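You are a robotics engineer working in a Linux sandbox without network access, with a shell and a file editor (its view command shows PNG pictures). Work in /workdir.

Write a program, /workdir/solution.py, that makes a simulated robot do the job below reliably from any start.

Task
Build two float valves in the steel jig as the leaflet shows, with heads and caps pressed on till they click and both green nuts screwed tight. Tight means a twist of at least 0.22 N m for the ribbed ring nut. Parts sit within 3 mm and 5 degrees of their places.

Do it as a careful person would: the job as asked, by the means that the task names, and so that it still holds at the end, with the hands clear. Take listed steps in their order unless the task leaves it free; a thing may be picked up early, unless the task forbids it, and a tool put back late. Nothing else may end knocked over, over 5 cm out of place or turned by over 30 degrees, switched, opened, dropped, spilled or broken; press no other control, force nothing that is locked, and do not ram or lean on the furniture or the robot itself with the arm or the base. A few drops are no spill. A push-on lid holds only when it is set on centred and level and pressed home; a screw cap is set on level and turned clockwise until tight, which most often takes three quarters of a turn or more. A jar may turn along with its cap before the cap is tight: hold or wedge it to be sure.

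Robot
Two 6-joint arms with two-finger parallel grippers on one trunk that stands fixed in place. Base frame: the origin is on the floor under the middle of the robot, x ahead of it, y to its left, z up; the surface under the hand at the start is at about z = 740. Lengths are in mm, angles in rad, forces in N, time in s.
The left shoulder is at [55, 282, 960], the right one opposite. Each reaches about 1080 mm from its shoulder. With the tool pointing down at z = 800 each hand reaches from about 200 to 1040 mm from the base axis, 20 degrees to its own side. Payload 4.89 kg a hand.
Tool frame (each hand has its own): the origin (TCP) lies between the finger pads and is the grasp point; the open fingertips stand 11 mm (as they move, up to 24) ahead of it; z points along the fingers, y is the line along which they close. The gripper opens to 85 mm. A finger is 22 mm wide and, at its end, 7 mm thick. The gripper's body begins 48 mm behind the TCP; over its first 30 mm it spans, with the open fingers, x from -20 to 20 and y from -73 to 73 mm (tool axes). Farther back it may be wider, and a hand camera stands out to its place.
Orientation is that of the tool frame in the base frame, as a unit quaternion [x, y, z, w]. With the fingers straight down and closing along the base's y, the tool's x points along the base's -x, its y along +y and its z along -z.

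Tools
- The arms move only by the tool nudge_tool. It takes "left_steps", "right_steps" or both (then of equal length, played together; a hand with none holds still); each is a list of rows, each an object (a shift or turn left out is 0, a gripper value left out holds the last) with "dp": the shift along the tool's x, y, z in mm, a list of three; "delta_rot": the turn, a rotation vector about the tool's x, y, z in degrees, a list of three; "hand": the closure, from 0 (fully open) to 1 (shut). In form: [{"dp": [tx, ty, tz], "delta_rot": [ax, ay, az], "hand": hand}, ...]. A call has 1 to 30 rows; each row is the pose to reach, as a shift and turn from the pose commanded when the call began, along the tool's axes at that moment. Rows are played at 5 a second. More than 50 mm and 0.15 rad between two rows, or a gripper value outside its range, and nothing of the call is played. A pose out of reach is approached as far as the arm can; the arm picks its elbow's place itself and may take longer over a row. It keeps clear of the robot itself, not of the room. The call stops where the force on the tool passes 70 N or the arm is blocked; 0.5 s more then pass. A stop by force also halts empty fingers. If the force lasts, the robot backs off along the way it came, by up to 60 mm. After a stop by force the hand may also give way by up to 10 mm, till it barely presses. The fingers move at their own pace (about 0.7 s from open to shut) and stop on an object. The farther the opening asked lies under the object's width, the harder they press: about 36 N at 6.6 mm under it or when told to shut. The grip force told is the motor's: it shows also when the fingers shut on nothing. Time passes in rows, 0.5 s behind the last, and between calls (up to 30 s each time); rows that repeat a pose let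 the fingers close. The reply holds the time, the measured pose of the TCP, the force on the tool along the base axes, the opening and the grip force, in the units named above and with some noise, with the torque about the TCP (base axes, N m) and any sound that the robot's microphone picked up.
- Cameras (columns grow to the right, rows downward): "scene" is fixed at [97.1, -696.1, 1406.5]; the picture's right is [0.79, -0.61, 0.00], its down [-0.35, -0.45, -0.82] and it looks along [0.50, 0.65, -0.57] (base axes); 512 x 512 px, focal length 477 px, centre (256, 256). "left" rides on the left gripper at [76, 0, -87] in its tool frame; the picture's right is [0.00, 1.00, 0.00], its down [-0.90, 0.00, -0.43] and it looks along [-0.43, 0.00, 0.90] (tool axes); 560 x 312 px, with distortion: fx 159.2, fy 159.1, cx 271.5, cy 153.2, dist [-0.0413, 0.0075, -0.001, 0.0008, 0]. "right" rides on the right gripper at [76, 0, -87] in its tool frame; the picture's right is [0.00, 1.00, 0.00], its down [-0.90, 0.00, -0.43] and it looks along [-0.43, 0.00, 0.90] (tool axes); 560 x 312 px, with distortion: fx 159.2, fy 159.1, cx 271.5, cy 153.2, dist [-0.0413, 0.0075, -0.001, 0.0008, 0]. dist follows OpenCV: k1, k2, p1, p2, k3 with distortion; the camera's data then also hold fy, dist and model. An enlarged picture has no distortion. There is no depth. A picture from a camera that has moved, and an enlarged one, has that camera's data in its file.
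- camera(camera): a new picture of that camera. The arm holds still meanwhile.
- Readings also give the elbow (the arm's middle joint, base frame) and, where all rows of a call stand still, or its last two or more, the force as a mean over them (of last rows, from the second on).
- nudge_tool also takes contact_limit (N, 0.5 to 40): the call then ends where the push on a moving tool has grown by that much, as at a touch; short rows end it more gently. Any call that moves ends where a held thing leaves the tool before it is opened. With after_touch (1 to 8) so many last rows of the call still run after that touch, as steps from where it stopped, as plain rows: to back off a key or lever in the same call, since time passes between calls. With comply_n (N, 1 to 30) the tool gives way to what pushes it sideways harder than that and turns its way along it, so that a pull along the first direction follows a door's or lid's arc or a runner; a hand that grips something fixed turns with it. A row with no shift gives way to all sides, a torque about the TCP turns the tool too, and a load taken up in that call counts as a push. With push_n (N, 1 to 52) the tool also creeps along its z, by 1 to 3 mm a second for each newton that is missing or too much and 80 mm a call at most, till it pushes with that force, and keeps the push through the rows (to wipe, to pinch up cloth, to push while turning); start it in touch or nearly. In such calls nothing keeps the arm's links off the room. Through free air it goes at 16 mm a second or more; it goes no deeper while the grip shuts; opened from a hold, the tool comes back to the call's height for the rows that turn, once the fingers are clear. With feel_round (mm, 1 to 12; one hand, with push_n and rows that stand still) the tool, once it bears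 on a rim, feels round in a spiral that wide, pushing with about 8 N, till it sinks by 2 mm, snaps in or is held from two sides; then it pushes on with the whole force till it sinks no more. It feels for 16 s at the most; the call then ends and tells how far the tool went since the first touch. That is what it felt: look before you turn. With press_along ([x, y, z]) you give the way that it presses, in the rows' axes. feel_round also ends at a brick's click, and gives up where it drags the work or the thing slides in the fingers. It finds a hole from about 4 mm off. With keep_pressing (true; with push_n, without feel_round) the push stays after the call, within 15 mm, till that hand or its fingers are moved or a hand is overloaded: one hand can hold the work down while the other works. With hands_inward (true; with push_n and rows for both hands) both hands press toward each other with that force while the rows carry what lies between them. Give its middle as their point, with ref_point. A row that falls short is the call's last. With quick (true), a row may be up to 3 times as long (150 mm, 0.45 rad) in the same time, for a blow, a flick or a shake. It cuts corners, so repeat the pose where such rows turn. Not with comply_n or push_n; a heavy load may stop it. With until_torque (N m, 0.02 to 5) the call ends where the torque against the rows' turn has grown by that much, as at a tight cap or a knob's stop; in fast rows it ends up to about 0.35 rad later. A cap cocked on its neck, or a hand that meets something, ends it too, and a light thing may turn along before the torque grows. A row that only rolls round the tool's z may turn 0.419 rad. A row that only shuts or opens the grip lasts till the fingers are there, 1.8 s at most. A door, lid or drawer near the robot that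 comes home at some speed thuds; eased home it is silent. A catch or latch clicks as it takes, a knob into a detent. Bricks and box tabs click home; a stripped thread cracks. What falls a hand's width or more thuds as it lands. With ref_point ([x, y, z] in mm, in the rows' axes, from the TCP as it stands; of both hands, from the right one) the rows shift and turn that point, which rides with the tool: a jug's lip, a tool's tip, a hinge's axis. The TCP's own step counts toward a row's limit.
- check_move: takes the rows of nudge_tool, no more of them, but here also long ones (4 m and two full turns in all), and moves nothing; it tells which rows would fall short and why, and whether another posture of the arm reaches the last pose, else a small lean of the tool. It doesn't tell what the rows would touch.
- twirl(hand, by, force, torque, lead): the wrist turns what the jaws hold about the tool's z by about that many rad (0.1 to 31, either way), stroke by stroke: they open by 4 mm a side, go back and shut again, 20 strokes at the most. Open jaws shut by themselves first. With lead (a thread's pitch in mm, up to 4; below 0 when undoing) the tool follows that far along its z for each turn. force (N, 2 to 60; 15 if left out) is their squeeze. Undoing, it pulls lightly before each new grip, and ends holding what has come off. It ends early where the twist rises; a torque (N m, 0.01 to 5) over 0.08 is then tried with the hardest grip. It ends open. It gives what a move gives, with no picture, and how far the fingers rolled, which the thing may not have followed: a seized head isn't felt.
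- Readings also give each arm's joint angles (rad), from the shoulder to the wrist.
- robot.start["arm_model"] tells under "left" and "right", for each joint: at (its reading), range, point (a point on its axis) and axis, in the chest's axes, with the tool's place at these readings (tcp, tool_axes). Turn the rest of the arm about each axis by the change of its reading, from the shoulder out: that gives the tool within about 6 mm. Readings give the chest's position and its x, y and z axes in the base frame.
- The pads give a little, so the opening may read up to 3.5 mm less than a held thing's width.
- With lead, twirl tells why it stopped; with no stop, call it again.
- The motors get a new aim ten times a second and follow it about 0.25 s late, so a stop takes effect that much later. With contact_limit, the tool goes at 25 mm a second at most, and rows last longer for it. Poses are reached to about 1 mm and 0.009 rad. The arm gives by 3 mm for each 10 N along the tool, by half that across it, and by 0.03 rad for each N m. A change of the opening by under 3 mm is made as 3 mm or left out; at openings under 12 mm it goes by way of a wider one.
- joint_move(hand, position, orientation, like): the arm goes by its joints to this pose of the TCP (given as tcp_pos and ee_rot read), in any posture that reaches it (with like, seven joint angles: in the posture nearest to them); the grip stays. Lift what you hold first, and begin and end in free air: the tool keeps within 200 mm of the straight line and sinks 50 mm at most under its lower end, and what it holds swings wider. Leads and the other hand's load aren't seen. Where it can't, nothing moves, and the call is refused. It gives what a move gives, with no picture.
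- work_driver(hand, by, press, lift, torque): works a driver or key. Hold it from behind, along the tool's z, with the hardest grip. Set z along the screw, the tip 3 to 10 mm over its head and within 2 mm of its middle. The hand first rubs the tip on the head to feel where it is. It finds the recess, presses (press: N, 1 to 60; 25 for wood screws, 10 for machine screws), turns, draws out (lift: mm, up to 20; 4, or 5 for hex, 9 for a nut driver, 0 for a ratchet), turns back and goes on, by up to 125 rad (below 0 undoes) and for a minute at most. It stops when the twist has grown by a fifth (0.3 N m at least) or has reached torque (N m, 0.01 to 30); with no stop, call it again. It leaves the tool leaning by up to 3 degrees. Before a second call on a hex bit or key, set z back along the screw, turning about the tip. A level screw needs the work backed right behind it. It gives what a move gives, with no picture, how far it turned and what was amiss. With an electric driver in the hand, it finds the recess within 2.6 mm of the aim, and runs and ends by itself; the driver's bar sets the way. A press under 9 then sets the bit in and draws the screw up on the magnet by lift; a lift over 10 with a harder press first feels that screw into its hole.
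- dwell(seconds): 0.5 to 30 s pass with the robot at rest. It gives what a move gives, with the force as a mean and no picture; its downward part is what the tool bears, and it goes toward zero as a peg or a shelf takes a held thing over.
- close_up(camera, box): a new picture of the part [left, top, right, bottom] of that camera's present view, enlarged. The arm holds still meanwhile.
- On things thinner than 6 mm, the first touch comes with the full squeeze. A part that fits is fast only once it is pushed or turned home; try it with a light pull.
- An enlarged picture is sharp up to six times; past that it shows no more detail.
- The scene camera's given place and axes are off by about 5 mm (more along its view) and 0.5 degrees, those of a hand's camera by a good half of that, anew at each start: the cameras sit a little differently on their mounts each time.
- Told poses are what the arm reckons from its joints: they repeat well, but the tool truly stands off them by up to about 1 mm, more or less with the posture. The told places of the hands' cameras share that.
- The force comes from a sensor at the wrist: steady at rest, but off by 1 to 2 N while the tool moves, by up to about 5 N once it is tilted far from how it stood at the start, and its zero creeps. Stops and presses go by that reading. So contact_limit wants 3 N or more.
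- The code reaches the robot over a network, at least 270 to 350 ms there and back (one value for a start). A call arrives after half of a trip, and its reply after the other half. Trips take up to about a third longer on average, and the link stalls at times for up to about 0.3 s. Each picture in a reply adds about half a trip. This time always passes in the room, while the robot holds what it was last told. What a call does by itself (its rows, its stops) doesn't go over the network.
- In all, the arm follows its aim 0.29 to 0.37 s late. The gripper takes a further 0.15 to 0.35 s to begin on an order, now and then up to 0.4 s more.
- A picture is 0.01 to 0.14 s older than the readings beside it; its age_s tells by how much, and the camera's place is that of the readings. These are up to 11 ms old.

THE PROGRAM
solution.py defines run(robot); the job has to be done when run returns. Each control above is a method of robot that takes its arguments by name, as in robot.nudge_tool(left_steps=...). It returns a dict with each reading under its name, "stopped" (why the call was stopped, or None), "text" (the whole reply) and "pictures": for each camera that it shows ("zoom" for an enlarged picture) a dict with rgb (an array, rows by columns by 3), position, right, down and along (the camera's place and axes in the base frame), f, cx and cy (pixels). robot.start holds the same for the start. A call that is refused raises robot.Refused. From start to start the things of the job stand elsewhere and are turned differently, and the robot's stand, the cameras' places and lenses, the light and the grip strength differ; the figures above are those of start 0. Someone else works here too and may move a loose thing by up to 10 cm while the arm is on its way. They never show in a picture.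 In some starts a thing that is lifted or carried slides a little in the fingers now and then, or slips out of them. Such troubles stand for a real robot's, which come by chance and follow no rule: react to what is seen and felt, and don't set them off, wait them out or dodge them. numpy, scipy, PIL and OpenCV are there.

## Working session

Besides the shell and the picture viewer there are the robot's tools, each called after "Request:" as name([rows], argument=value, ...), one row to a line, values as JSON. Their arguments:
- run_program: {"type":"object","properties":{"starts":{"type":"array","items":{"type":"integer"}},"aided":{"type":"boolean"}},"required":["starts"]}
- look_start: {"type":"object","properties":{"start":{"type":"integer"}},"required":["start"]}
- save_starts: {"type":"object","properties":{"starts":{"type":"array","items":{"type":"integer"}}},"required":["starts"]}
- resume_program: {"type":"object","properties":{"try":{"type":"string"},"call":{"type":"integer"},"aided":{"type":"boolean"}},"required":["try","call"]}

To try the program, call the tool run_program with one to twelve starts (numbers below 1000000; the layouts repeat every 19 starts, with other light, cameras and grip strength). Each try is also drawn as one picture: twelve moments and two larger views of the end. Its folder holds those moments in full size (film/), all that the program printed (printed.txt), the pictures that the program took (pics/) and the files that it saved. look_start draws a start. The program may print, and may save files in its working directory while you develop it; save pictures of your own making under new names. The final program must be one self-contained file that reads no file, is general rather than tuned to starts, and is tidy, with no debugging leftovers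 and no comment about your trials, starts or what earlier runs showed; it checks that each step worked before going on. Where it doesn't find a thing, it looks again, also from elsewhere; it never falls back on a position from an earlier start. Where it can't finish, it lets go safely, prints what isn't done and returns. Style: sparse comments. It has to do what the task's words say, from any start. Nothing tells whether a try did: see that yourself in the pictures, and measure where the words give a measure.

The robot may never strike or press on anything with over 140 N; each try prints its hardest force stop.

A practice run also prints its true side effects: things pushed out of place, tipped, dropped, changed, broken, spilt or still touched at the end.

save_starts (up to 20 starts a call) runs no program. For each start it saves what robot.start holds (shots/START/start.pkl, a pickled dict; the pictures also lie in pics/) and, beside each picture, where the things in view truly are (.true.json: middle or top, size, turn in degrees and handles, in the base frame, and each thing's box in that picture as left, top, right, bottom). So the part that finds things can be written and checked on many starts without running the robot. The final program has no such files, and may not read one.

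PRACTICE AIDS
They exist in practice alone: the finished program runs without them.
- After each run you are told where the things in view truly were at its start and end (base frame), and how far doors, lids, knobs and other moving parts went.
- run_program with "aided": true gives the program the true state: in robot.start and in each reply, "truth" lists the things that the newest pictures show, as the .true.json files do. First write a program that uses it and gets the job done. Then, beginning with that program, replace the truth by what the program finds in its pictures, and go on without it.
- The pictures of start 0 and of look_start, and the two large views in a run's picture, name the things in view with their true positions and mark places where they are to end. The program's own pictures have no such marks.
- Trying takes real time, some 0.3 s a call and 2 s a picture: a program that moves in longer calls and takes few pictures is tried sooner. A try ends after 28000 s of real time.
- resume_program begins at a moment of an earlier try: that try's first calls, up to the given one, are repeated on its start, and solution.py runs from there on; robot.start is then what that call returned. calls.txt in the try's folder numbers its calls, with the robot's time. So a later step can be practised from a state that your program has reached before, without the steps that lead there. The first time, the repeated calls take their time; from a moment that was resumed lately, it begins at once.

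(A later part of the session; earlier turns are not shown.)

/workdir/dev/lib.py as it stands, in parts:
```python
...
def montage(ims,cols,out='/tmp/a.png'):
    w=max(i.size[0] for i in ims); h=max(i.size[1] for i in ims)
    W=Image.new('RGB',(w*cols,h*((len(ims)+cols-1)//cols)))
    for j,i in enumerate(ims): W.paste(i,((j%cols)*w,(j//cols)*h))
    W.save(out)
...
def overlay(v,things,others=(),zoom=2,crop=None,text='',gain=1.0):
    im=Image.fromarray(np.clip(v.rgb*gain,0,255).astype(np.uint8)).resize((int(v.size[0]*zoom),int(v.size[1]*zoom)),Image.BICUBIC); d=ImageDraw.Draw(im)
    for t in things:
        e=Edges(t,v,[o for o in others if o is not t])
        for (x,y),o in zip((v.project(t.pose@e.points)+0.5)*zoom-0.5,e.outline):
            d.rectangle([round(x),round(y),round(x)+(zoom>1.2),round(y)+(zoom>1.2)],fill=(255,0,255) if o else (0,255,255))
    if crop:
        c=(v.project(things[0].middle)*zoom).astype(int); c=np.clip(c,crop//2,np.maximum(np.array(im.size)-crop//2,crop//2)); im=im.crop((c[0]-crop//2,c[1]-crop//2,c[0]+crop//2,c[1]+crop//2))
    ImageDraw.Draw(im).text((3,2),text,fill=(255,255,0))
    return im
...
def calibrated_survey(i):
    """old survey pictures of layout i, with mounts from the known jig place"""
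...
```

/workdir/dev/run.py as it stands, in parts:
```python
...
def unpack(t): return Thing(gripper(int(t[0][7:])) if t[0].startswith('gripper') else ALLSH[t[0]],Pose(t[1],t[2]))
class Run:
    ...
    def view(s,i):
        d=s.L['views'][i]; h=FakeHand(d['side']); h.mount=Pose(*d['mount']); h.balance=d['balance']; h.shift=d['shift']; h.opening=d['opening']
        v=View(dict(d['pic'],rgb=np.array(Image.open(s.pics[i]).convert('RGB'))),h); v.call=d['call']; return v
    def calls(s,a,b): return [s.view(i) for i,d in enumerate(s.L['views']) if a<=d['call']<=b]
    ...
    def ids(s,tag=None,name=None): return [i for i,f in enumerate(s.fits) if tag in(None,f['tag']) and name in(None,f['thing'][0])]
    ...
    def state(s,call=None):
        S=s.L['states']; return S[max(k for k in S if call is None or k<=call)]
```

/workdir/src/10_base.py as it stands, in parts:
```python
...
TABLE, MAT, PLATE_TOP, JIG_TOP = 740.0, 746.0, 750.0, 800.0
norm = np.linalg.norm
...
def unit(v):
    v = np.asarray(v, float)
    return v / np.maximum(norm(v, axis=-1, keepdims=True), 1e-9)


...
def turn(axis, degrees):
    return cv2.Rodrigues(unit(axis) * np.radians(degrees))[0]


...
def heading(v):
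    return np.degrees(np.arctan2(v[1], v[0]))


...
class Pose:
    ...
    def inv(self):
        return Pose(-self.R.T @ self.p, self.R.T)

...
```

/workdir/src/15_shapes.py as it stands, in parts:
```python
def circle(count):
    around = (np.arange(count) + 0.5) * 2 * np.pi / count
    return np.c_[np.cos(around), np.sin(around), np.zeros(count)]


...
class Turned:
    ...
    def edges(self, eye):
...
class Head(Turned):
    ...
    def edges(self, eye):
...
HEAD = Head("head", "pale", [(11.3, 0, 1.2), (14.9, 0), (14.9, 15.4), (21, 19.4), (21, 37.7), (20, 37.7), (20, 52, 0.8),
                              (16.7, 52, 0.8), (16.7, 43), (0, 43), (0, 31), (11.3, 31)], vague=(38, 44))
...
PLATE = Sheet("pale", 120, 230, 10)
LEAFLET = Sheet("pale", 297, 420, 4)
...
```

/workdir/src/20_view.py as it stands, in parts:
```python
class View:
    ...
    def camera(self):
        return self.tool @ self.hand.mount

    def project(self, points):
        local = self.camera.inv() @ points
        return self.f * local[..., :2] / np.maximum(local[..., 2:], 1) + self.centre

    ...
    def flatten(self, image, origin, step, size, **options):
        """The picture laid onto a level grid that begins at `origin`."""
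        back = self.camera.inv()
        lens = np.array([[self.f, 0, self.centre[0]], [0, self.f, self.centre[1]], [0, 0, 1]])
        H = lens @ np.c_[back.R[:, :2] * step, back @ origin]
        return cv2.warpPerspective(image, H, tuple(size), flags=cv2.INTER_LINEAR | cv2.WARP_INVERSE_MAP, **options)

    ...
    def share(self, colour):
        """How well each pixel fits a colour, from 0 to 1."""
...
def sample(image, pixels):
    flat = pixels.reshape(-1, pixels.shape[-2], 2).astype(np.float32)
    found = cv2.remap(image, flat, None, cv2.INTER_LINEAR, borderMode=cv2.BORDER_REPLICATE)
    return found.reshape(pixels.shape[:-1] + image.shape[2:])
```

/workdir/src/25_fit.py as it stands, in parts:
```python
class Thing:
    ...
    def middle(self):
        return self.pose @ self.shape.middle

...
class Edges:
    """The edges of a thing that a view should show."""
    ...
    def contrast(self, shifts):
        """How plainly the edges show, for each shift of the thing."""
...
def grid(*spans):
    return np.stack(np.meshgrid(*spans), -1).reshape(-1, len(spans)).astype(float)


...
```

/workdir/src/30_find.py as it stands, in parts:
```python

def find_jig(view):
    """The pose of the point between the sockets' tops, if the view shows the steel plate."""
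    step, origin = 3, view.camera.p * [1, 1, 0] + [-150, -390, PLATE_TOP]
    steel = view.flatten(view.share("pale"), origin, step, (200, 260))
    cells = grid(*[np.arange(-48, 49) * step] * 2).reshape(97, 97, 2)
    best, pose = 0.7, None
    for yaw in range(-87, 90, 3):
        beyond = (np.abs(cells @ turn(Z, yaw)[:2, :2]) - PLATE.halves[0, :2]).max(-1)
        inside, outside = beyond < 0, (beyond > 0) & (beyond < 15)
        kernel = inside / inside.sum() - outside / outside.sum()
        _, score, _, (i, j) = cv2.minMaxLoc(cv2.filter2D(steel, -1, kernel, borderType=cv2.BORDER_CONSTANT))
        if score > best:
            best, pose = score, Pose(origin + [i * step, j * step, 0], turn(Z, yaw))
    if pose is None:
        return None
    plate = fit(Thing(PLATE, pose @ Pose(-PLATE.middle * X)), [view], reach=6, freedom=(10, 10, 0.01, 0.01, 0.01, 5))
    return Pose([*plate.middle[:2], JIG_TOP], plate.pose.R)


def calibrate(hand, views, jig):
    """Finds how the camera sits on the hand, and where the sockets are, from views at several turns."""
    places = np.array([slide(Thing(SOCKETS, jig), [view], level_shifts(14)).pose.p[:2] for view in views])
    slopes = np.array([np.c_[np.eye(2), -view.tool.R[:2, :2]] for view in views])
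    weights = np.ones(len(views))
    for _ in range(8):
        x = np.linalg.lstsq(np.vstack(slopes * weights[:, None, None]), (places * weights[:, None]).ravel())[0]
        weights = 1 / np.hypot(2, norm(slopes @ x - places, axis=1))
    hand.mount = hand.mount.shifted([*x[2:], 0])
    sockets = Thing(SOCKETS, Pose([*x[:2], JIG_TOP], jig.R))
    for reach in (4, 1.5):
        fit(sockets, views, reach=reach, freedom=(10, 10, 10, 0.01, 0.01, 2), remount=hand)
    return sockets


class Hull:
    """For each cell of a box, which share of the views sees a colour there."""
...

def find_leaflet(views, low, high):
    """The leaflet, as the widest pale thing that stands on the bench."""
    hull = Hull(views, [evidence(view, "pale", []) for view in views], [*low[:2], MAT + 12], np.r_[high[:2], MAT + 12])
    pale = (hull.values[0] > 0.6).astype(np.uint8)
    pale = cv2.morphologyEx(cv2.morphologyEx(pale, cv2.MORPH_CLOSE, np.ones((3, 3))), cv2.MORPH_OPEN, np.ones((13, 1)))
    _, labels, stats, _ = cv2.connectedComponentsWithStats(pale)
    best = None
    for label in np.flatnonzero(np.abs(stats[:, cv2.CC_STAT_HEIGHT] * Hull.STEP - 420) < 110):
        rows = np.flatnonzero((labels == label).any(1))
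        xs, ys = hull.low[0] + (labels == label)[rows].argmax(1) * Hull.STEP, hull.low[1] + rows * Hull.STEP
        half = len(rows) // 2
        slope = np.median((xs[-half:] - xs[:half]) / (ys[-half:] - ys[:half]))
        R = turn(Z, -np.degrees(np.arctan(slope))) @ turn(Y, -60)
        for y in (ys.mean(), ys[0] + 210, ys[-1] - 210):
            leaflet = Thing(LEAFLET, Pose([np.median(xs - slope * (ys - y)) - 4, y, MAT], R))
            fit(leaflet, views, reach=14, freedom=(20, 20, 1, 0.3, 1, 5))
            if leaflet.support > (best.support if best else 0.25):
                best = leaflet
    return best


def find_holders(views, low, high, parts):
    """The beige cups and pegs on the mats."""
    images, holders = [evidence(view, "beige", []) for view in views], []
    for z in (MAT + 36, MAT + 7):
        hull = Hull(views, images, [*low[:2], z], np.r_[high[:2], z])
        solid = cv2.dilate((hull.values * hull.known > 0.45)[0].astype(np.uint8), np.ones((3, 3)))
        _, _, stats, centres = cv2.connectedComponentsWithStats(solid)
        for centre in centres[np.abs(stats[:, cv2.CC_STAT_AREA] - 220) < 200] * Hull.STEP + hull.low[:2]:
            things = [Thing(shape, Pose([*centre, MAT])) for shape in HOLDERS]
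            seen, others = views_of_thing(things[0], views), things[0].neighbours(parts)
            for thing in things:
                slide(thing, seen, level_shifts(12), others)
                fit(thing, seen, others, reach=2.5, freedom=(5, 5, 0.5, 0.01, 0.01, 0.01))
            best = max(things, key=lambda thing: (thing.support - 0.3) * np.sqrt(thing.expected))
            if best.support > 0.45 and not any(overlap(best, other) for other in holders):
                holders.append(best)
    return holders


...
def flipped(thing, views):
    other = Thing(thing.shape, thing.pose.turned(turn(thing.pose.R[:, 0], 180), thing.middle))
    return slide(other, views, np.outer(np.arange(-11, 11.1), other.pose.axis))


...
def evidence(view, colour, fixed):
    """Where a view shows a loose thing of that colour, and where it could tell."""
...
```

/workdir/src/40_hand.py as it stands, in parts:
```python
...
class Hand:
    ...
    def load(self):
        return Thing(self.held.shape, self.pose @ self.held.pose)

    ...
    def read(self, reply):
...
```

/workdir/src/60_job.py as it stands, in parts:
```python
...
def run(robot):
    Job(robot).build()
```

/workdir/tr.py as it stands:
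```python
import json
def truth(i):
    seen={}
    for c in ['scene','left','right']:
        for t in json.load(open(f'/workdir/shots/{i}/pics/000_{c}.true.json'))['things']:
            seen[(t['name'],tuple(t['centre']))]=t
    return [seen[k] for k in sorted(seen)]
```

View /tmp/a.png

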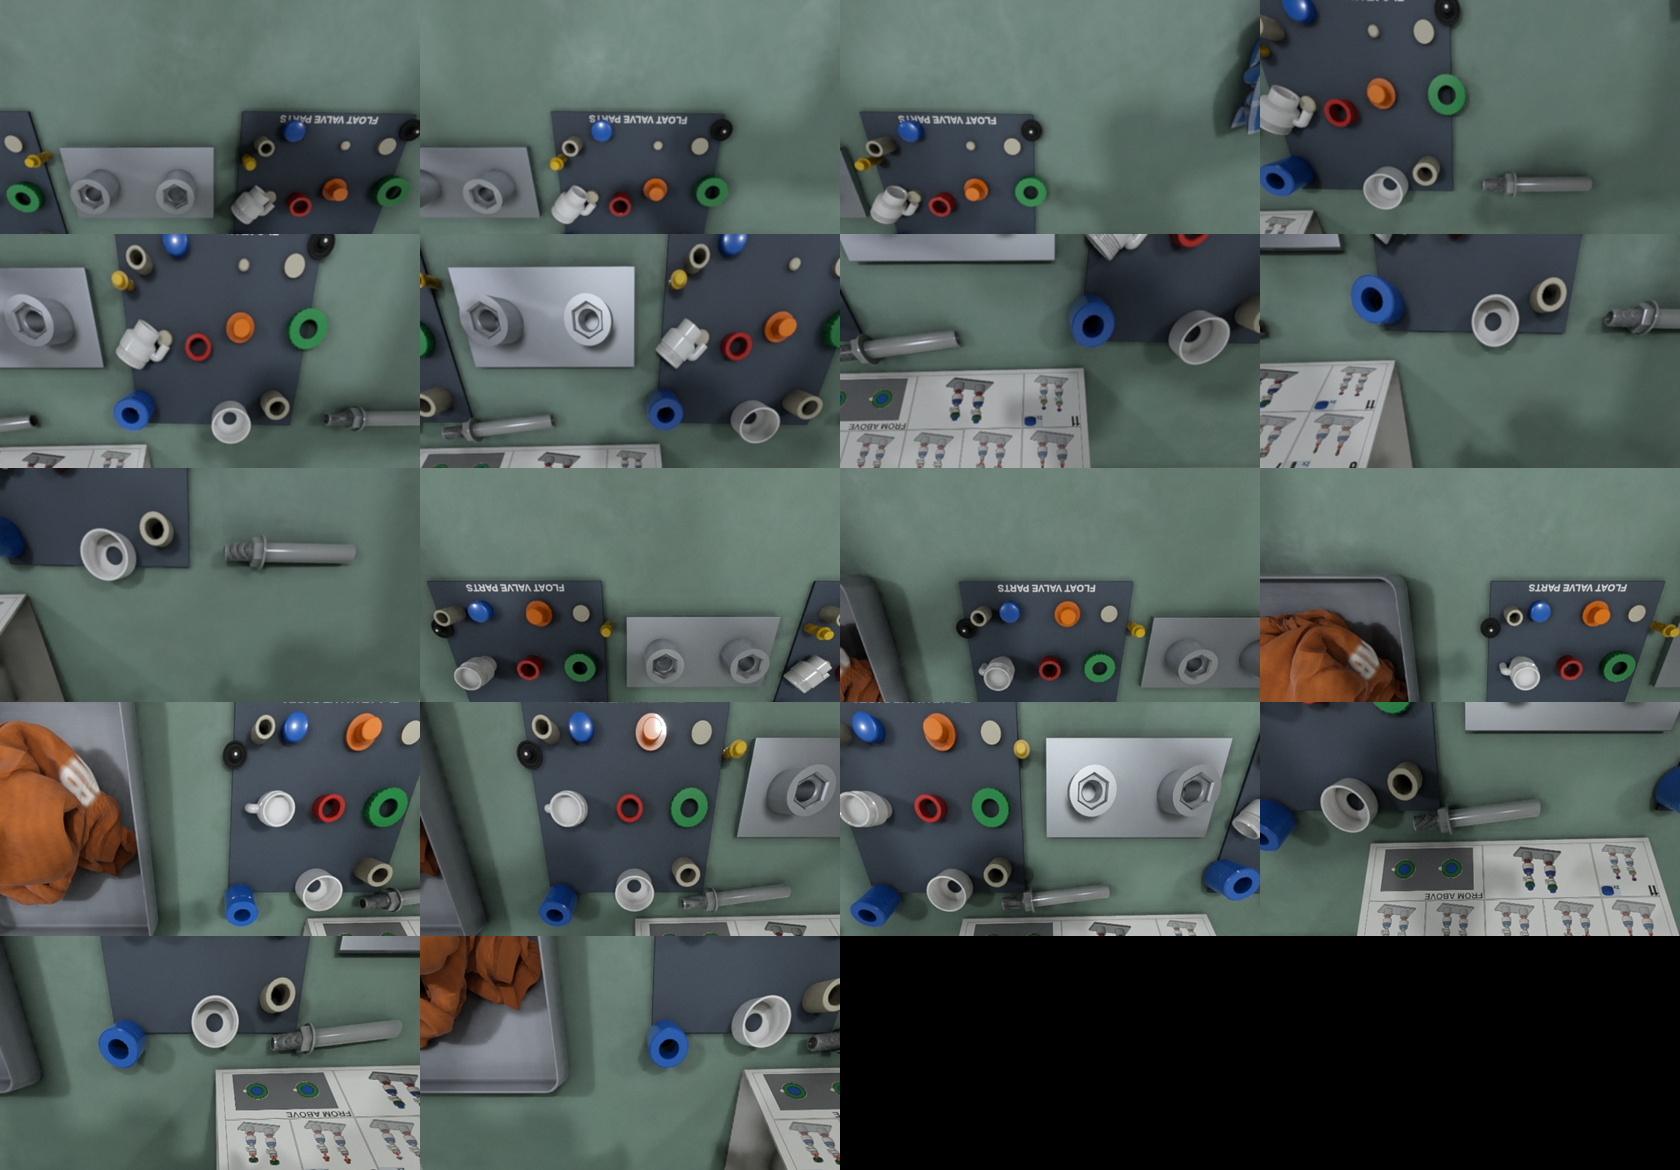

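```bash
cd /workdir && cat > /tmp/t.py <<'E'
exec(open('/workdir/dev/run.py').read())
R=Run('024_start17')
views=R.calls(43,200)
jig=np.array([659,10.])
low=np.r_[jig+[-220,-640],TABLE]; high=jig+[400,640]
hull = Hull(views, [evidence(view, "pale", []) for view in views], [*low[:2], MAT + 12], np.r_[high[:2], MAT + 12])
pale = (hull.values[0] > 0.6).astype(np.uint8)
p2 = cv2.morphologyEx(cv2.morphologyEx(pale, cv2.MORPH_CLOSE, np.ones((3, 3))), cv2.MORPH_OPEN, np.ones((13, 1)))
_, labels, stats, _ = cv2.connectedComponentsWithStats(p2)
print(stats)
ims=[Image.fromarray((np.clip(x,0,1)*255).astype(np.uint8)).convert('RGB') for x in (hull.values[0],hull.known[0],pale,p2)]
montage(ims,4)
_fit=fit
def fit(t,*a,**k):
    p=t.pose.p; _fit(t,*a,**k); print(p,t.pose.p,t.support); return t
print(find_leaflet(views,low,high))
E
python /tmp/t.py
```

```text
[[    0     0   207   427 70541]
 [   34     0    45    42  1166]
 [  109     0    43    41  1552]
 [   77    86    10    20   174]
 [   39   100     2    45    90]
 [  135   101    72   178 10056]
 [  111   116     5    20    85]
 [  122   116     6    21   108]
 [  119   152    12    57   434]
 [   53   175    40    78  3103]
 [   77   261    14    25   257]
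 [   39   285     4    45   134]
 [  112   303     5    21    91]
 [  122   303     7    22   133]
 [  206   344     1    49    49]
 [  115   363     8    58   416]]
None
```

View /tmp/a.png

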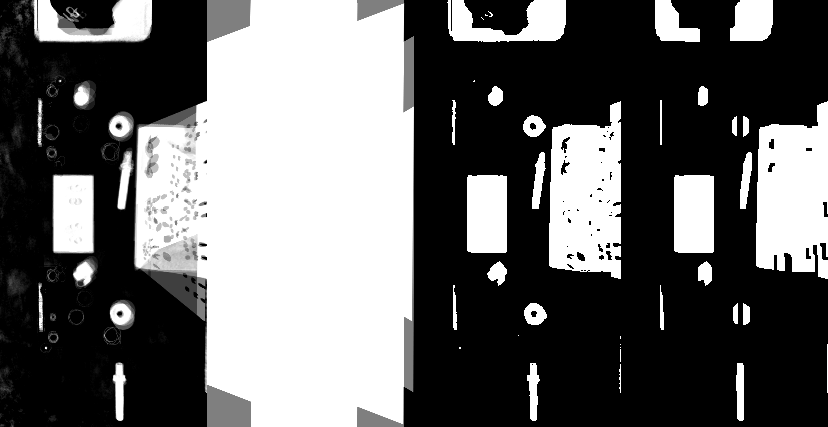

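```bash
cd /workdir && python - <<'E'
import re
s=open('src/30_find.py').read()
a=s.index('def find_jig'); b=s.index('def calibrate')
s=s[:a]+'''def find_board(image, origin, step, halves, yaws, open_back=False):
    """How well a bright rectangle fits into a level map at best, and the pose of its middle."""
    count = int(norm(halves) / step) + 6
    cells = grid(*[np.arange(-count, count + 1) * step] * 2).reshape(2 * count + 1, -1, 2)
    best = 0, None
    for yaw in yaws:
        local = cells @ turn(Z, yaw)[:2, :2]
        beyond = (np.abs(local) - halves).max(-1)
        inside, outside = beyond < 0, (beyond > 0) & (beyond < 15) & ((local[..., 0] < halves[0]) | (not open_back))
        kernel = inside / inside.sum() - outside / outside.sum()
        _, score, _, (i, j) = cv2.minMaxLoc(cv2.filter2D(image, -1, kernel, borderType=cv2.BORDER_CONSTANT))
        if score > best[0]:
            best = score, Pose(origin + [i * step, j * step, 0], turn(Z, yaw))
    return best


def find_jig(view):
    """The pose of the point between the sockets' tops, if the view shows the steel plate."""
    step, origin = 3, view.camera.p * [1, 1, 0] + [-150, -390, PLATE_TOP]
    steel = view.flatten(view.share("pale"), origin, step, (200, 260))
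    score, pose = find_board(steel, origin, step, PLATE.halves[0, :2], range(-87, 90, 3))
    if score < 0.7:
        return None
    plate = fit(Thing(PLATE, pose @ Pose(-PLATE.middle * X)), [view], reach=6, freedom=(10, 10, 0.01, 0.01, 0.01, 5))
    return Pose([*plate.middle[:2], JIG_TOP], plate.pose.R)


'''+s[b:]
a=s.index('def find_leaflet'); b=s.index('def find_holders')
s=s[:a]+'''def find_leaflet(views, low, high):
    """The leaflet, from the pale strip that its lower end makes on the bench."""
    hull = Hull(views, [evidence(view, "pale", []) for view in views], [*low[:2], MAT + 12], np.r_[high[:2], MAT + 12])
    score, strip = find_board(hull.values[0] ** 2, hull.low, Hull.STEP, (25, 210), range(-30, 31), open_back=True)
    if score < 0.45:
        return None
    leaflet = Thing(LEAFLET, strip @ Pose([-29, 0, -12], turn(Y, -60)))
    return fit(leaflet, views, reach=9, freedom=(10, 10, 1, 0.3, 1, 3))


'''+s[b:]
open('src/30_find.py','w').write(s)
E
cat > /tmp/t.py <<'E'
exec(open('/workdir/dev/run.py').read())
_fb=find_board
def find_board(*a,**k):
    r=_fb(*a,**k); print('score %.2f'%r[0],r[1].p,end=' '); return r
def go(views,jig,ref=None):
    low=np.r_[jig[:2]+[-220,-640],TABLE]; high=jig[:2]+[400,640]; t0=time.time()
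    l=find_leaflet(views,low,high)
    print(l and (l.pose.p,round(heading(l.pose.R[:,1])-90,1),round(l.support,2)),ref, round(time.time()-t0,1))
go(Run('024_start17').calls(43,200),np.array([659,10.]))
R=Run('024_start13'); go(R.calls(43,80),R.state()['jig'][0],R.state()['fixed'][0][1])
for i in range(19):
    j,V=calibrated_survey(i); F=pickle.load(open(f'/workdir/dev/fixed_{i}.pkl','rb'))
    print(i,end=' '); go([v for v in V if v.tag=='survey'],j.p,(F['leaf'][0],round(heading(F['leaf'][1][:,1])-90,1)))
E
python /tmp/t.py
```

```text
score 0.79 [871. -42. 758.] (array([854.12, -39.74, 744.7 ]), np.float64(1.3), np.float64(0.61)) None 0.7
score 0.79 [919.64 -49.12 758.  ] (array([902.64, -47.2 , 744.55]), np.float64(1.3), np.float64(0.82)) [902.63 -47.2  744.58] 0.6
0 score 0.78 [831.  25. 758.] (array([812.18,  21.05, 745.52]), np.float64(2.1), np.float64(0.86)) (array([812.2 ,  21.01, 745.31]), np.float64(2.1)) 0.5
1 score 0.79 [866. -67. 758.] (array([849.33, -64.38, 744.43]), np.float64(-1.1), np.float64(0.87)) (array([849.25, -64.4 , 744.6 ]), np.float64(-1.1)) 0.5
2 score 0.76 [828. -41. 758.] (array([807.68, -37.46, 744.57]), np.float64(-1.8), np.float64(0.88)) (array([807.42, -37.6 , 745.36]), np.float64(-1.8)) 0.5
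3 score 0.75 [ 831. -125.  758.] (array([ 809.88, -121.8 ,  745.56]), np.float64(1.8), np.float64(0.91)) (array([ 809.9 , -121.72,  745.25]), np.float64(1.8)) 0.5
4 score 0.80 [872. -41. 758.] (array([853.24, -40.06, 744.62]), np.float64(0.0), np.float64(0.88)) (array([853.32, -40.03, 744.32]), np.float64(0.0)) 0.5
5 score 0.78 [881.  27. 758.] (array([863.31,  25.19, 744.76]), np.float64(1.1), np.float64(0.9)) (array([863.3 ,  25.19, 744.79]), np.float64(1.1)) 0.5
6 score 0.75 [ 825. -187.  758.] (array([ 803.71, -182.57,  746.02]), np.float64(-3.3), np.float64(0.92)) (array([ 803.73, -182.61,  745.84]), np.float64(-3.3)) 0.5
7 score 0.79 [ 819. -115.  758.] (array([ 797.72, -112.51,  745.96]), np.float64(-0.0), np.float64(0.9)) (array([ 797.7 , -112.44,  746.01]), np.float64(-0.0)) 0.5
8 score 0.82 [884. -73. 758.] (array([867.11, -76.09, 744.79]), np.float64(1.0), np.float64(0.85)) (array([867.06, -76.06, 744.91]), np.float64(1.0)) 0.5
9 score 0.78 [ 837. -115.  758.] (array([ 817.23, -115.77,  745.83]), np.float64(0.8), np.float64(0.92)) (array([ 817.2 , -115.78,  745.75]), np.float64(0.8)) 0.5
10 score 0.76 [831. -35. 758.] (array([812.37, -34.74, 744.13]), np.float64(1.5), np.float64(0.87)) (array([812.26, -34.77, 744.47]), np.float64(1.5)) 0.5
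11 score 0.82 [866. 114. 758.] (array([845.65, 109.72, 745.5 ]), np.float64(0.3), np.float64(0.89)) (array([845.88, 109.91, 744.61]), np.float64(0.3)) 0.5
12 score 0.78 [825. -68. 758.] (array([805.27, -67.38, 745.  ]), np.float64(1.4), np.float64(0.89)) (array([805.17, -67.35, 745.31]), np.float64(1.4)) 0.5
13 score 0.80 [919. -50. 758.] (array([902.27, -48.03, 744.48]), np.float64(1.3), np.float64(0.9)) (array([902.25, -48.02, 744.52]), np.float64(1.3)) 0.5
14 score 0.80 [816. -71. 758.] (array([794.7 , -68.41, 744.57]), np.float64(0.5), np.float64(0.93)) (array([794.66, -68.35, 744.71]), np.float64(0.5)) 0.5
15 score 0.77 [ 825. -127.  758.] (array([ 805.04, -126.71,  745.42]), np.float64(3.9), np.float64(0.94)) (array([ 804.84, -126.67,  746.45]), np.float64(3.9)) 0.5
16 score 0.80 [872. -64. 758.] (array([853.4 , -65.1 , 744.61]), np.float64(-1.9), np.float64(0.88)) (array([853.6 , -64.98, 743.99]), np.float64(-1.9)) 0.5
17 score 0.79 [872. -42. 758.] (array([854.7 , -40.73, 745.17]), np.float64(1.3), np.float64(0.9)) (array([854.64, -40.76, 745.37]), np.float64(1.3)) 0.5
18 score 0.81 [ 875. -160.  758.] (array([ 856.81, -157.29,  745.05]), np.float64(-2.3), np.float64(0.94)) (array([ 857.05, -157.31,  744.32]), np.float64(-2.3)) 0.5
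```

```bash
cd /workdir && cat > /tmp/t.py <<'E'
exec(open('/workdir/dev/run.py').read())
R=Run('024_start13')
ims=[]
for i in (94,99,105,104):
    t,V,O=R.fit(i)
    f=fit(flipped(t,V),V,O,5,freedom=(10,10,5,20,20,30))
    print(i,t.tilt,t.middle,R.fits[i]['support'],'flipped',f.tilt,f.middle,f.support,f.expected)
    for v in V[:2]:
        ims+= [overlay(v,[],O,zoom=1.5,crop=300),overlay(v,[t if t.tilt<90 else f],O,zoom=1.5,crop=300)]
montage(ims,4)
E
python /tmp/t.py
```

```text
94 1.7484725460978625 [645.61 204.89 754.82] 0.6070226670577312 flipped 178.68173618050912 [645.51 204.91 752.82] 0.5608781497557335 299.0Traceback (most recent call last):
  File "/tmp/t.py", line 9, in <module>
    ims+= [overlay(v,[],O,zoom=1.5,crop=300),overlay(v,[t if t.tilt<90 else f],O,zoom=1.5,crop=300)]
           ~~~~~~~^^^^^^^^^^^^^^^^^^^^^^^^^^
  File "<string>", line 41, in overlay
IndexError: list index out of range
```

View /tmp/a.png

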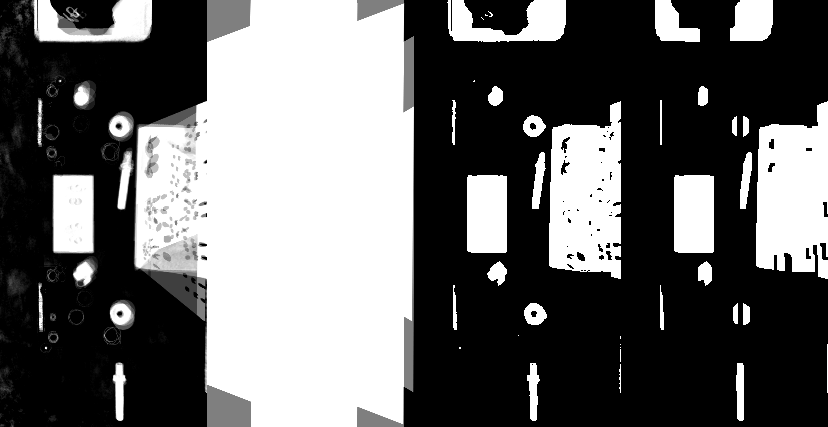

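```bash
cd /workdir && sed -i 's/c=(v.project(things\[0\].middle)\*zoom)/c=(v.project((things or [at])[0].middle)*zoom)/; s/def overlay(v,things,others=(),zoom=2,crop=None,text=.., *gain=1.0)/def overlay(v,things,others=(),zoom=2,crop=None,text="",gain=1.0,at=None)/' dev/lib.py && sed -i 's/overlay(v,\[\],O,zoom=1.5,crop=300)/overlay(v,[],O,zoom=1.5,crop=300,at=t)/' /tmp/t.py && python /tmp/t.py
```

```text
94 1.7484725460978625 [645.61 204.89 754.82] 0.6070226670577312 flipped 178.68173618050912 [645.51 204.91 752.82] 0.5608781497557335 299.0
99 179.64142591738215 [ 643.93 -351.72  751.55] 0.6169643106752817 flipped 2.346272795938076 [ 644.02 -351.7   753.9 ] 0.5883411819956025 237.0
105 176.36664274825552 [598.33 -44.66 927.69] 0.6754789048242075 flipped 3.437019101819209 [598.4  -44.73 929.8 ] 0.647426706838082 179.5
104 4.724405979728228 [597.45 -44.61 929.27] 0.6486015392695829 flipped 175.80458465434262 [596.9  -44.19 927.07] 0.5323001326954439 51.5
```

View /tmp/a.png

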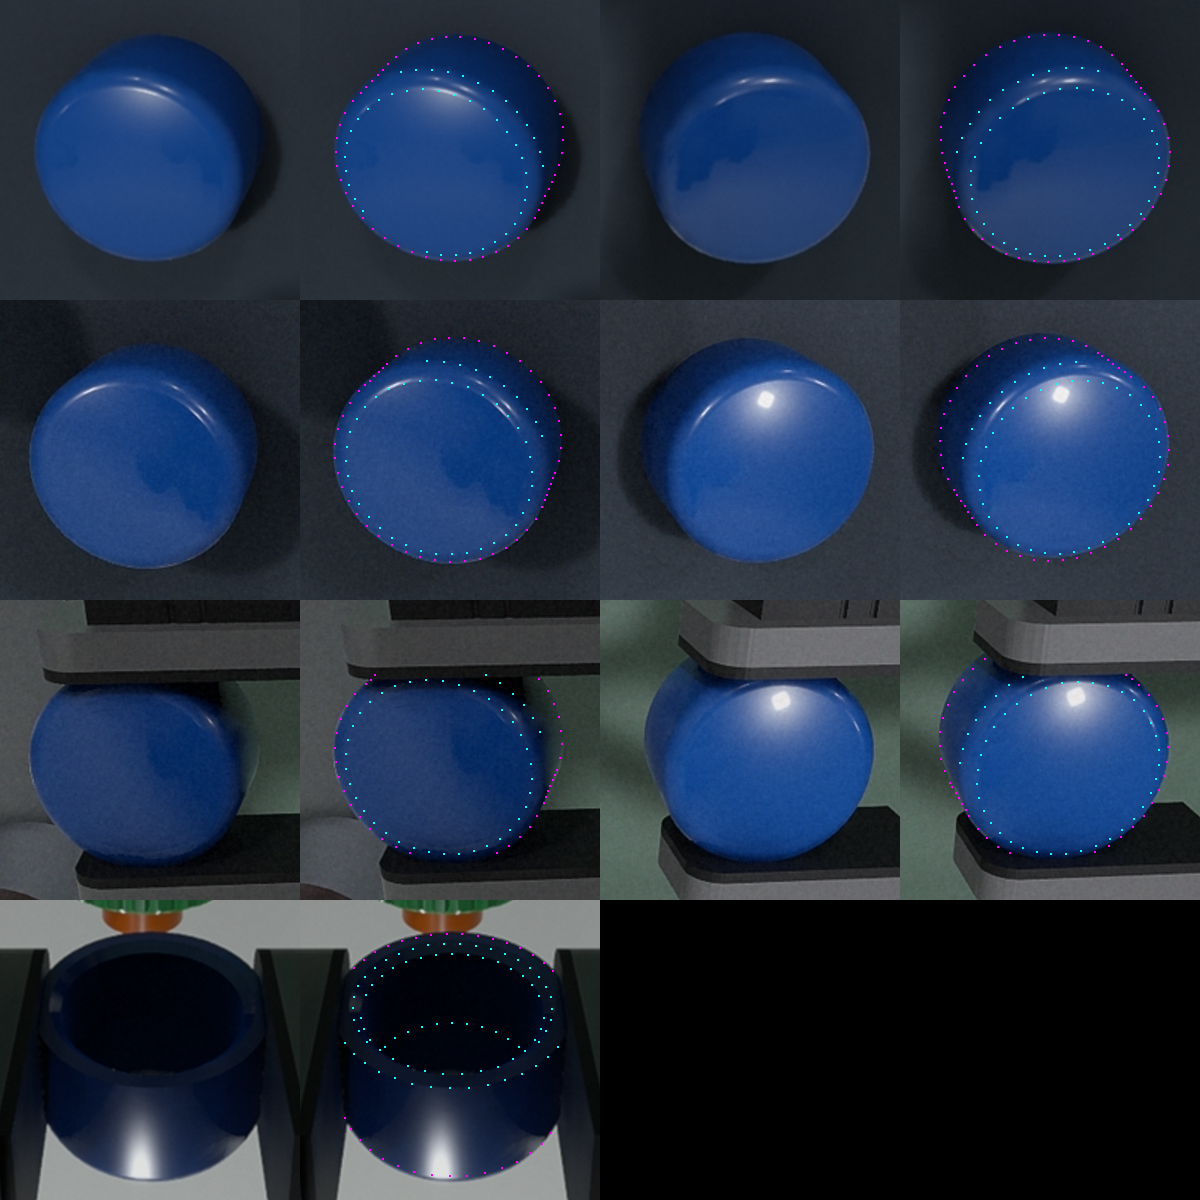

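```bash
cd /workdir && cat > /tmp/t.py <<'E'
exec(open('/workdir/dev/run.py').read())
R=Run('024_start13')
def sharp(t,V,O):
    out=[]
    for v in V:
        e=Edges(t,v,O)
        if len(e)<8: continue
        pose=t.pose; pts=pose@e.points; ac=e.across@pose.R.T
        def st(o):
            a,b=(v.project(pts+(o+k)*ac) for k in (-0.6,0.6))
            return norm(sample(v.tones,a[None])-sample(v.tones,b[None]),axis=-1)[0]
        s=np.max([st(o) for o in (-.4,0,.4)],0)
        out.append(np.c_[s/(s+0.1),e.outline])
    o=np.vstack(out); inner=o[o[:,1]==0,0]
    return len(o),len(inner),round(inner.mean(),2) if len(inner) else 0, round((o[:,0]-0.45).sum(),1)
for i in R.ids('locate')[:27]+[101,104]:
    t,V,O=R.fit(i)
    fit(t,V,O,1.5)
    f=fit(flipped(t,V),V,O,5,freedom=(10,10,5,20,20,30))
    print(i,t.shape.name,round(t.tilt),'%.2f'%t.support,sharp(t,V,O),'| flipped',round(f.tilt),'%.2f'%f.support,sharp(f,V,O))
E
python /tmp/t.py | sed 's/np.float64//g'; python - <<'E'
import sys; sys.path.insert(0,'/workdir')
from tr import truth
import json,glob
d=json.load(open(glob.glob('/workdir/shots/0/pics/*scene*.true.json')[0]))
print(str(d)[:700])
E
```

```text
0 tube 0 0.79 (708, 337, np.float32(0.59), np.float32(121.8)) | flipped 180 0.37 (716, 333, np.float32(0.56), np.float32(19.7))
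5 tube 0 0.73 (711, 340, np.float32(0.6), np.float32(127.1)) | flipped 180 0.40 (731, 336, np.float32(0.54), np.float32(10.7))
10 collar 1 0.66 (622, 340, np.float32(0.83), np.float32(260.2)) | flipped 179 0.66 (620, 339, np.float32(0.83), np.float32(260.4))
15 collar 1 0.63 (627, 342, np.float32(0.83), np.float32(260.8)) | flipped 178 0.65 (626, 341, np.float32(0.82), np.float32(259.2))
20 guard 1 0.68 (696, 315, np.float32(0.61), np.float32(207.9)) | flipped 180 0.47 (761, 374, np.float32(0.49), np.float32(119.3))
25 guard 27 0.06 (659, 324, np.float32(0.23), np.float32(-154.6)) | flipped 163 0.05 (716, 382, np.float32(0.24), np.float32(-174.7))
26 guard 1 0.74 (681, 311, np.float32(0.57), np.float32(178.0)) | flipped 180 0.51 (746, 375, np.float32(0.47), np.float32(95.3))
31 float 0 0.72 (639, 298, np.float32(0.79), np.float32(236.1)) | flipped 180 0.68 (756, 413, np.float32(0.81), np.float32(282.6))
36 float 11 0.68 (617, 289, np.float32(0.8), np.float32(222.0)) | flipped 169 0.64 (735, 407, np.float32(0.82), np.float32(270.9))
37 float 11 0.70 (617, 289, np.float32(0.8), np.float32(223.0)) | flipped 169 0.63 (737, 405, np.float32(0.81), np.float32(271.4))
42 filter 0 0.69 (291, 151, np.float32(0.8), np.float32(117.5)) | flipped 180 0.43 (275, 122, np.float32(0.78), np.float32(92.2))
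47 filter 0 0.70 (288, 149, np.float32(0.81), np.float32(118.2)) | flipped 179 0.45 (280, 128, np.float32(0.79), np.float32(96.7))
52 head 1 0.74 (938, 596, np.float32(0.55), np.float32(204.0)) | flipped 177 0.29 (800, 445, np.float32(0.38), np.float32(38.2))
57 head 0 0.71 (944, 602, np.float32(0.56), np.float32(214.9)) | flipped 178 0.33 (821, 459, np.float32(0.42), np.float32(54.2))
62 diaphragm 0 0.63 (249, 116, np.float32(0.72), np.float32(75.6)) | flipped 178 0.66 (167, 34, np.float32(0.73), np.float32(54.0))
67 diaphragm 0 0.66 (300, 147, np.float32(0.72), np.float32(98.1)) | flipped 178 0.68 (193, 40, np.float32(0.78), np.float32(70.7))
72 insert 0 0.70 (410, 232, np.float32(0.82), np.float32(170.0)) | flipped 176 0.43 (669, 431, np.float32(0.54), np.float32(132.0))
77 insert 0 0.78 (413, 230, np.float32(0.81), np.float32(170.3)) | flipped 177 0.38 (624, 407, np.float32(0.43), np.float32(80.2))
82 nut 0 0.75 (591, 240, np.float32(0.82), np.float32(240.1)) | flipped 180 0.40 (658, 322, np.float32(0.37), np.float32(62.4))
84 nut 0 0.73 (587, 246, np.float32(0.82), np.float32(236.4)) | flipped 179 0.40 (644, 308, np.float32(0.34), np.float32(51.3))
89 nut 1 0.68 (567, 235, np.float32(0.82), np.float32(230.5)) | flipped 178 0.34 (636, 307, np.float32(0.48), np.float32(97.2))
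94 cap 2 0.62 (301, 136, np.float32(0.74), np.float32(112.2)) | flipped 179 0.57 (432, 267, np.float32(0.51), np.float32(88.2))
99 cap 179 0.60 (412, 247, np.float32(0.59), np.float32(106.7)) | flipped 1 0.60 (305, 140, np.float32(0.76), np.float32(116.4))
102 cap 85 0.63 (89, 26, np.float32(0.64), np.float32(31.6)) | flipped 99 0.52 (120, 45, np.float32(0.62), np.float32(37.6))
105 cap 176 0.67 (351, 240, np.float32(0.62), np.float32(87.5)) | flipped 4 0.64 (240, 128, np.float32(0.79), np.float32(91.8))
108 cap 87 0.65 (87, 26, np.float32(0.69), np.float32(32.0)) | flipped 97 0.57 (114, 44, np.float32(0.67), np.float32(37.0))
111 cap 177 0.66 (367, 248, np.float32(0.61), np.float32(91.1)) | flipped 3 0.64 (250, 131, np.float32(0.79), np.float32(96.0))
101 cap 91 0.66 (128, 89, np.float32(0.64), np.float32(33.5)) | flipped 87 0.57 (80, 40, np.float32(0.72), np.float32(27.7))
104 cap 5 0.67 (114, 82, np.float32(0.71), np.float32(36.1)) | flipped 176 0.51 (71, 38, np.float32(0.76), np.float32(26.7))
{'time_s': 0.0, 'things': [{'name': 'riser tube', 'centre': [718.0, 323.0, 833.0], 'size': [40.0, 40.0, 170.0], 'yaw': -90.0, 'tilt': 0, 'foot_top_z': [748.0, 918.0], 'box': [207, 153, 222, 202]}, {'name': 'height collar', 'centre': [610.0, 253.0, 758.0], 'size': [34.0, 34.0, 24.0], 'yaw': -67.0, 'tilt': 0, 'foot_top_z': [746.0, 770.0], 'box': [188, 223, 202, 237]}, {'name': 'float guard', 'centre': [718.0, 238.0, 764.0], 'size': [57.0, 57.0, 36.0], 'yaw': -90.0, 'tilt': 0, 'foot_top_z': [746.0, 782.0], 'box': [222, 207, 243, 229]}, {'name': 'ring float', 'centre': [718.0, 150.0, 771.0], 'size': [49.0, 49.0, 50.0], 'yaw': -90.0, 'tilt': 0, 'foot_top_z': [746.0, 796.0], 'box': [242, 216, 262,
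```

```bash
cd /workdir && cat > /tmp/t.py <<'E'
exec(open('/workdir/dev/run.py').read())
R=Run('024_start13')
ims=[]
print([(i,R.fits[i]['tag']) for i in R.ids(None,'float')])
for i in (31,37,R.ids('hold','float')[0],R.ids('inspect','float')[0]):
    t,V,O=R.fit(i)
    for v in V[:2 if i>31 else 3]:
        ims+= [overlay(v,[],O,zoom=1.2,crop=370,at=t,gain=1.5)]
montage(ims,4)
E
python /tmp/t.py
```

```text
[(31, 'locate'), (32, 'take'), (33, 'hold'), (35, 'inspect'), (36, 'locate'), (37, 'locate'), (38, 'take'), (39, 'hold'), (41, 'inspect')]
```

View /tmp/a.png

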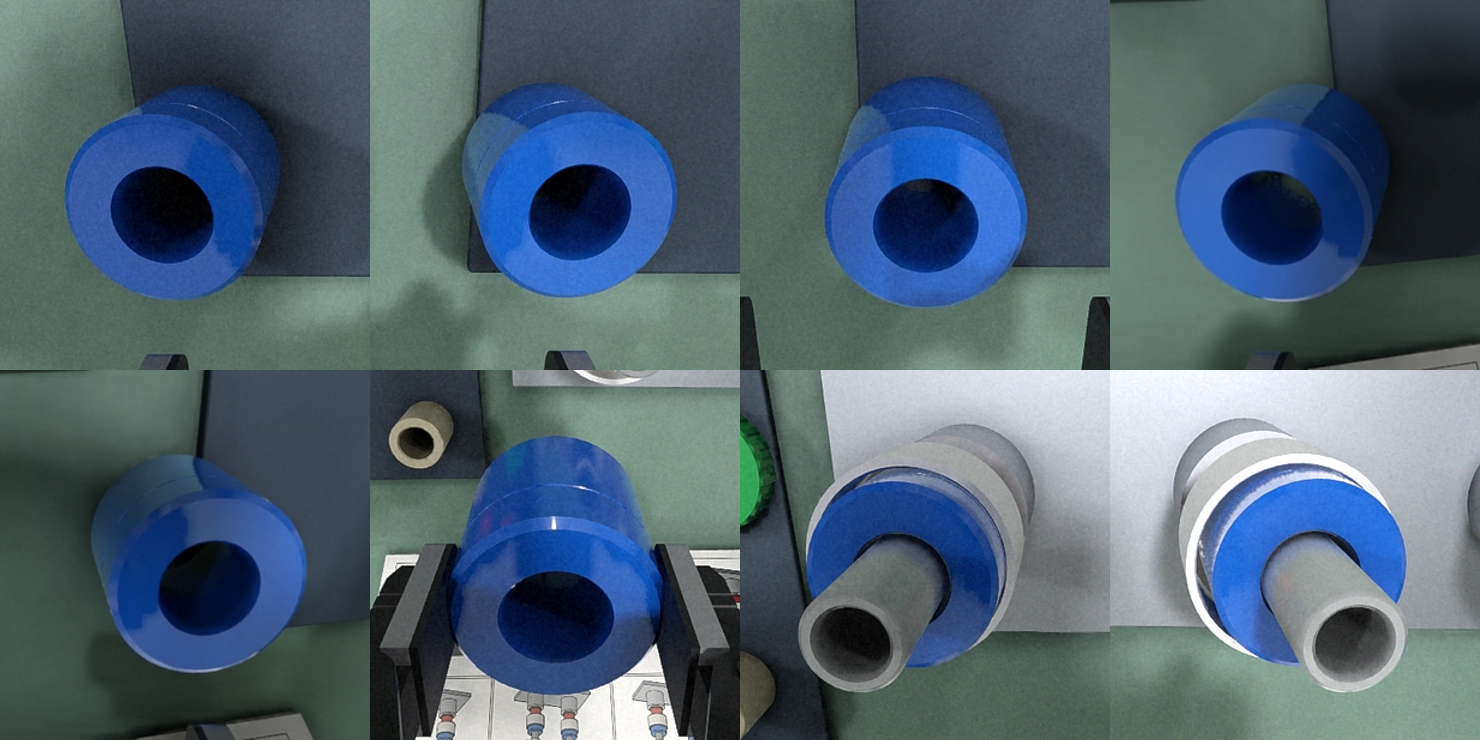

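```bash
cd /workdir && cat > /tmp/t.py <<'E'
exec(open('/workdir/dev/run.py').read())
R=Run('024_start13')
def plainness(thing, views, others):
    seen = [Edges(thing, view, others) for view in views]
    return sum(edges.contrast(np.zeros((1, 3)))[0] - 0.6 * len(edges) for edges in seen if len(edges))
for i in (94,99,105,111,102,108,101,104,62,67):
    t,V,O=R.fit(i)
    fit(t,V,O,1.5)
    f=fit(flipped(t,V),V,O,5,freedom=(10,10,5,20,20,30))
    print(i,t.shape.name,round(t.tilt),'%.1f'%plainness(t,V,O),'| flipped',round(f.tilt),'%.1f'%plainness(f,V,O))
# seam profile
for i in (31,37,33,39):
    t,V,O=R.fit(i)
    zs=np.arange(8,43,0.35); prof=[]
    for v in V:
        eye=t.pose.inv()@v.camera.p
        ring=circle(120); ring=ring[ring@unit(eye*[1,1,0])>0.6]*24.3
        pts=t.pose@(ring[None]+zs[:,None,None]*Z)
        tone=sample(v.tones,v.project(pts))
        ridge=norm(tone[3:-3]-(tone[:-6]+tone[6:])/2,axis=-1).mean(1)
        prof.append(ridge)
    p=np.mean(prof,0); z=zs[3:-3]
    print(i,'peak',z[p.argmax()].round(1),p.max().round(3),'at 15.5:',p[abs(z-15.5)<1.5].max().round(3),'median',np.median(p).round(3),[z[q.argmax()].round(1) for q in prof])
E
python /tmp/t.py | sed 's/np.float64//g'
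```

```text
94 cap 2 231.1 | flipped 179 186.9
99 cap 179 202.2 | flipped 1 229.6
105 cap 176 126.4 | flipped 4 151.7
111 cap 177 133.6 | flipped 3 160.5
102 cap 85 73.4 | flipped 99 72.3
108 cap 87 70.9 | flipped 97 71.6
101 cap 91 33.2 | flipped 87 38.0
104 cap 5 41.3 | flipped 176 39.0
62 diaphragm 0 151.8 | flipped 178 145.6
67 diaphragm 0 174.6 | flipped 178 179.4
31 peak 34.2 0.036 at 15.5: 0.01 median 0.01 [(34.2), (31.4), (33.9)]
37 peak 33.2 0.016 at 15.5: 0.005 median 0.005 [(33.9), (33.2), (32.8)]
33 peak 33.5 0.137 at 15.5: 0.016 median 0.019 [(33.5)]
39 peak 33.5 0.08 at 15.5: 0.008 median 0.008 [(33.5)]
```

```bash
cd /workdir && cat > /tmp/t.py <<'E'
exec(open('/workdir/dev/run.py').read())
R=Run('024_start13')
def plainness(thing, views, others):
    seen = [Edges(thing, view, others) for view in views]
    return sum(edges.contrast(np.zeros((1, 3)))[0] - 0.45 * len(edges) for edges in seen if len(edges))
S=R.state()
ims=[]
for i,vi in ((56,0),(61,1),(88,0),(93,1),(98,0)):
    t,V,O=R.fit(i)
    head=[unpack(p) for p in S['valves'][vi][1] if p[0]=='head'][0]
    O=[o for o in O if o.shape is not HEAD]+([t] if t.shape is not HEAD else [])
    t0=time.time()
    rolls=np.arange(-135,-44,3)
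    sc=np.array([[plainness(Thing(HEAD,Pose(head.pose.p,turn(Z,r))),[v],O) for r in rolls] for v in V])
    h=Thing(HEAD,Pose(head.pose.p,turn(Z,rolls[sc.sum(0).argmax()])))
    fit(h,V,O,reach=1.5,freedom=(1,1,.3,.3,.3,10))
    print(i,[rolls[s.argmax()] for s in sc],(sc.sum(0)-sc.sum(0).min()).round().astype(int),heading(h.pose.R[:,0]).round(1),h.support,time.time()-t0)
    ims+=[overlay(v,[h],O,zoom=1.2,crop=370) for v in V]
montage(ims,4)
E
python /tmp/t.py | sed 's/np.int64//g'
```

```text
56 [(-90), (-87)] [ 0  2  1  6  9 11 12  9 12 10  6  6  9 13 23 49 49 25 24 13 15  7  8  0  6  1  6  1  7  2  4] -89.9 0.6777563257439954 0.9718382358551025
61 [(-87), (-90)] [ 3  7  0  5  2 14 10  9  5  6  0  8  9 20 25 66 57 30 17 15  9  7  7  7  7  5  6  6  9  6  5] -89.0 0.5669965991792505 0.8261322975158691
88 [(-105), (-102)] [ 0  1  6  5  3  1  2  4  4  6 14 29 24 15  4  5  5  4  3  5  5  8  6  8  7  8  7  7  7  6  6] -102.6 0.6145178899856669 0.6825299263000488
93 [(-102), (-93)] [ 3  1  1  1  3  2  2  0  1  1  2 10 15 26 32  7  0  1  0  3  3  4  4  7  3  6  4  3  2  3  3] -94.5 0.49284304046347244 0.6533491611480713
98 [(-81), (-99)] [ 3  6  6  7  5  1  2  2  5  0  4 21 34 18  6  7  4  3  4  3  6  5  6  6  8  8  9  8  7  8  6] -102.2 0.6511881366353885 0.6413657665252686
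```

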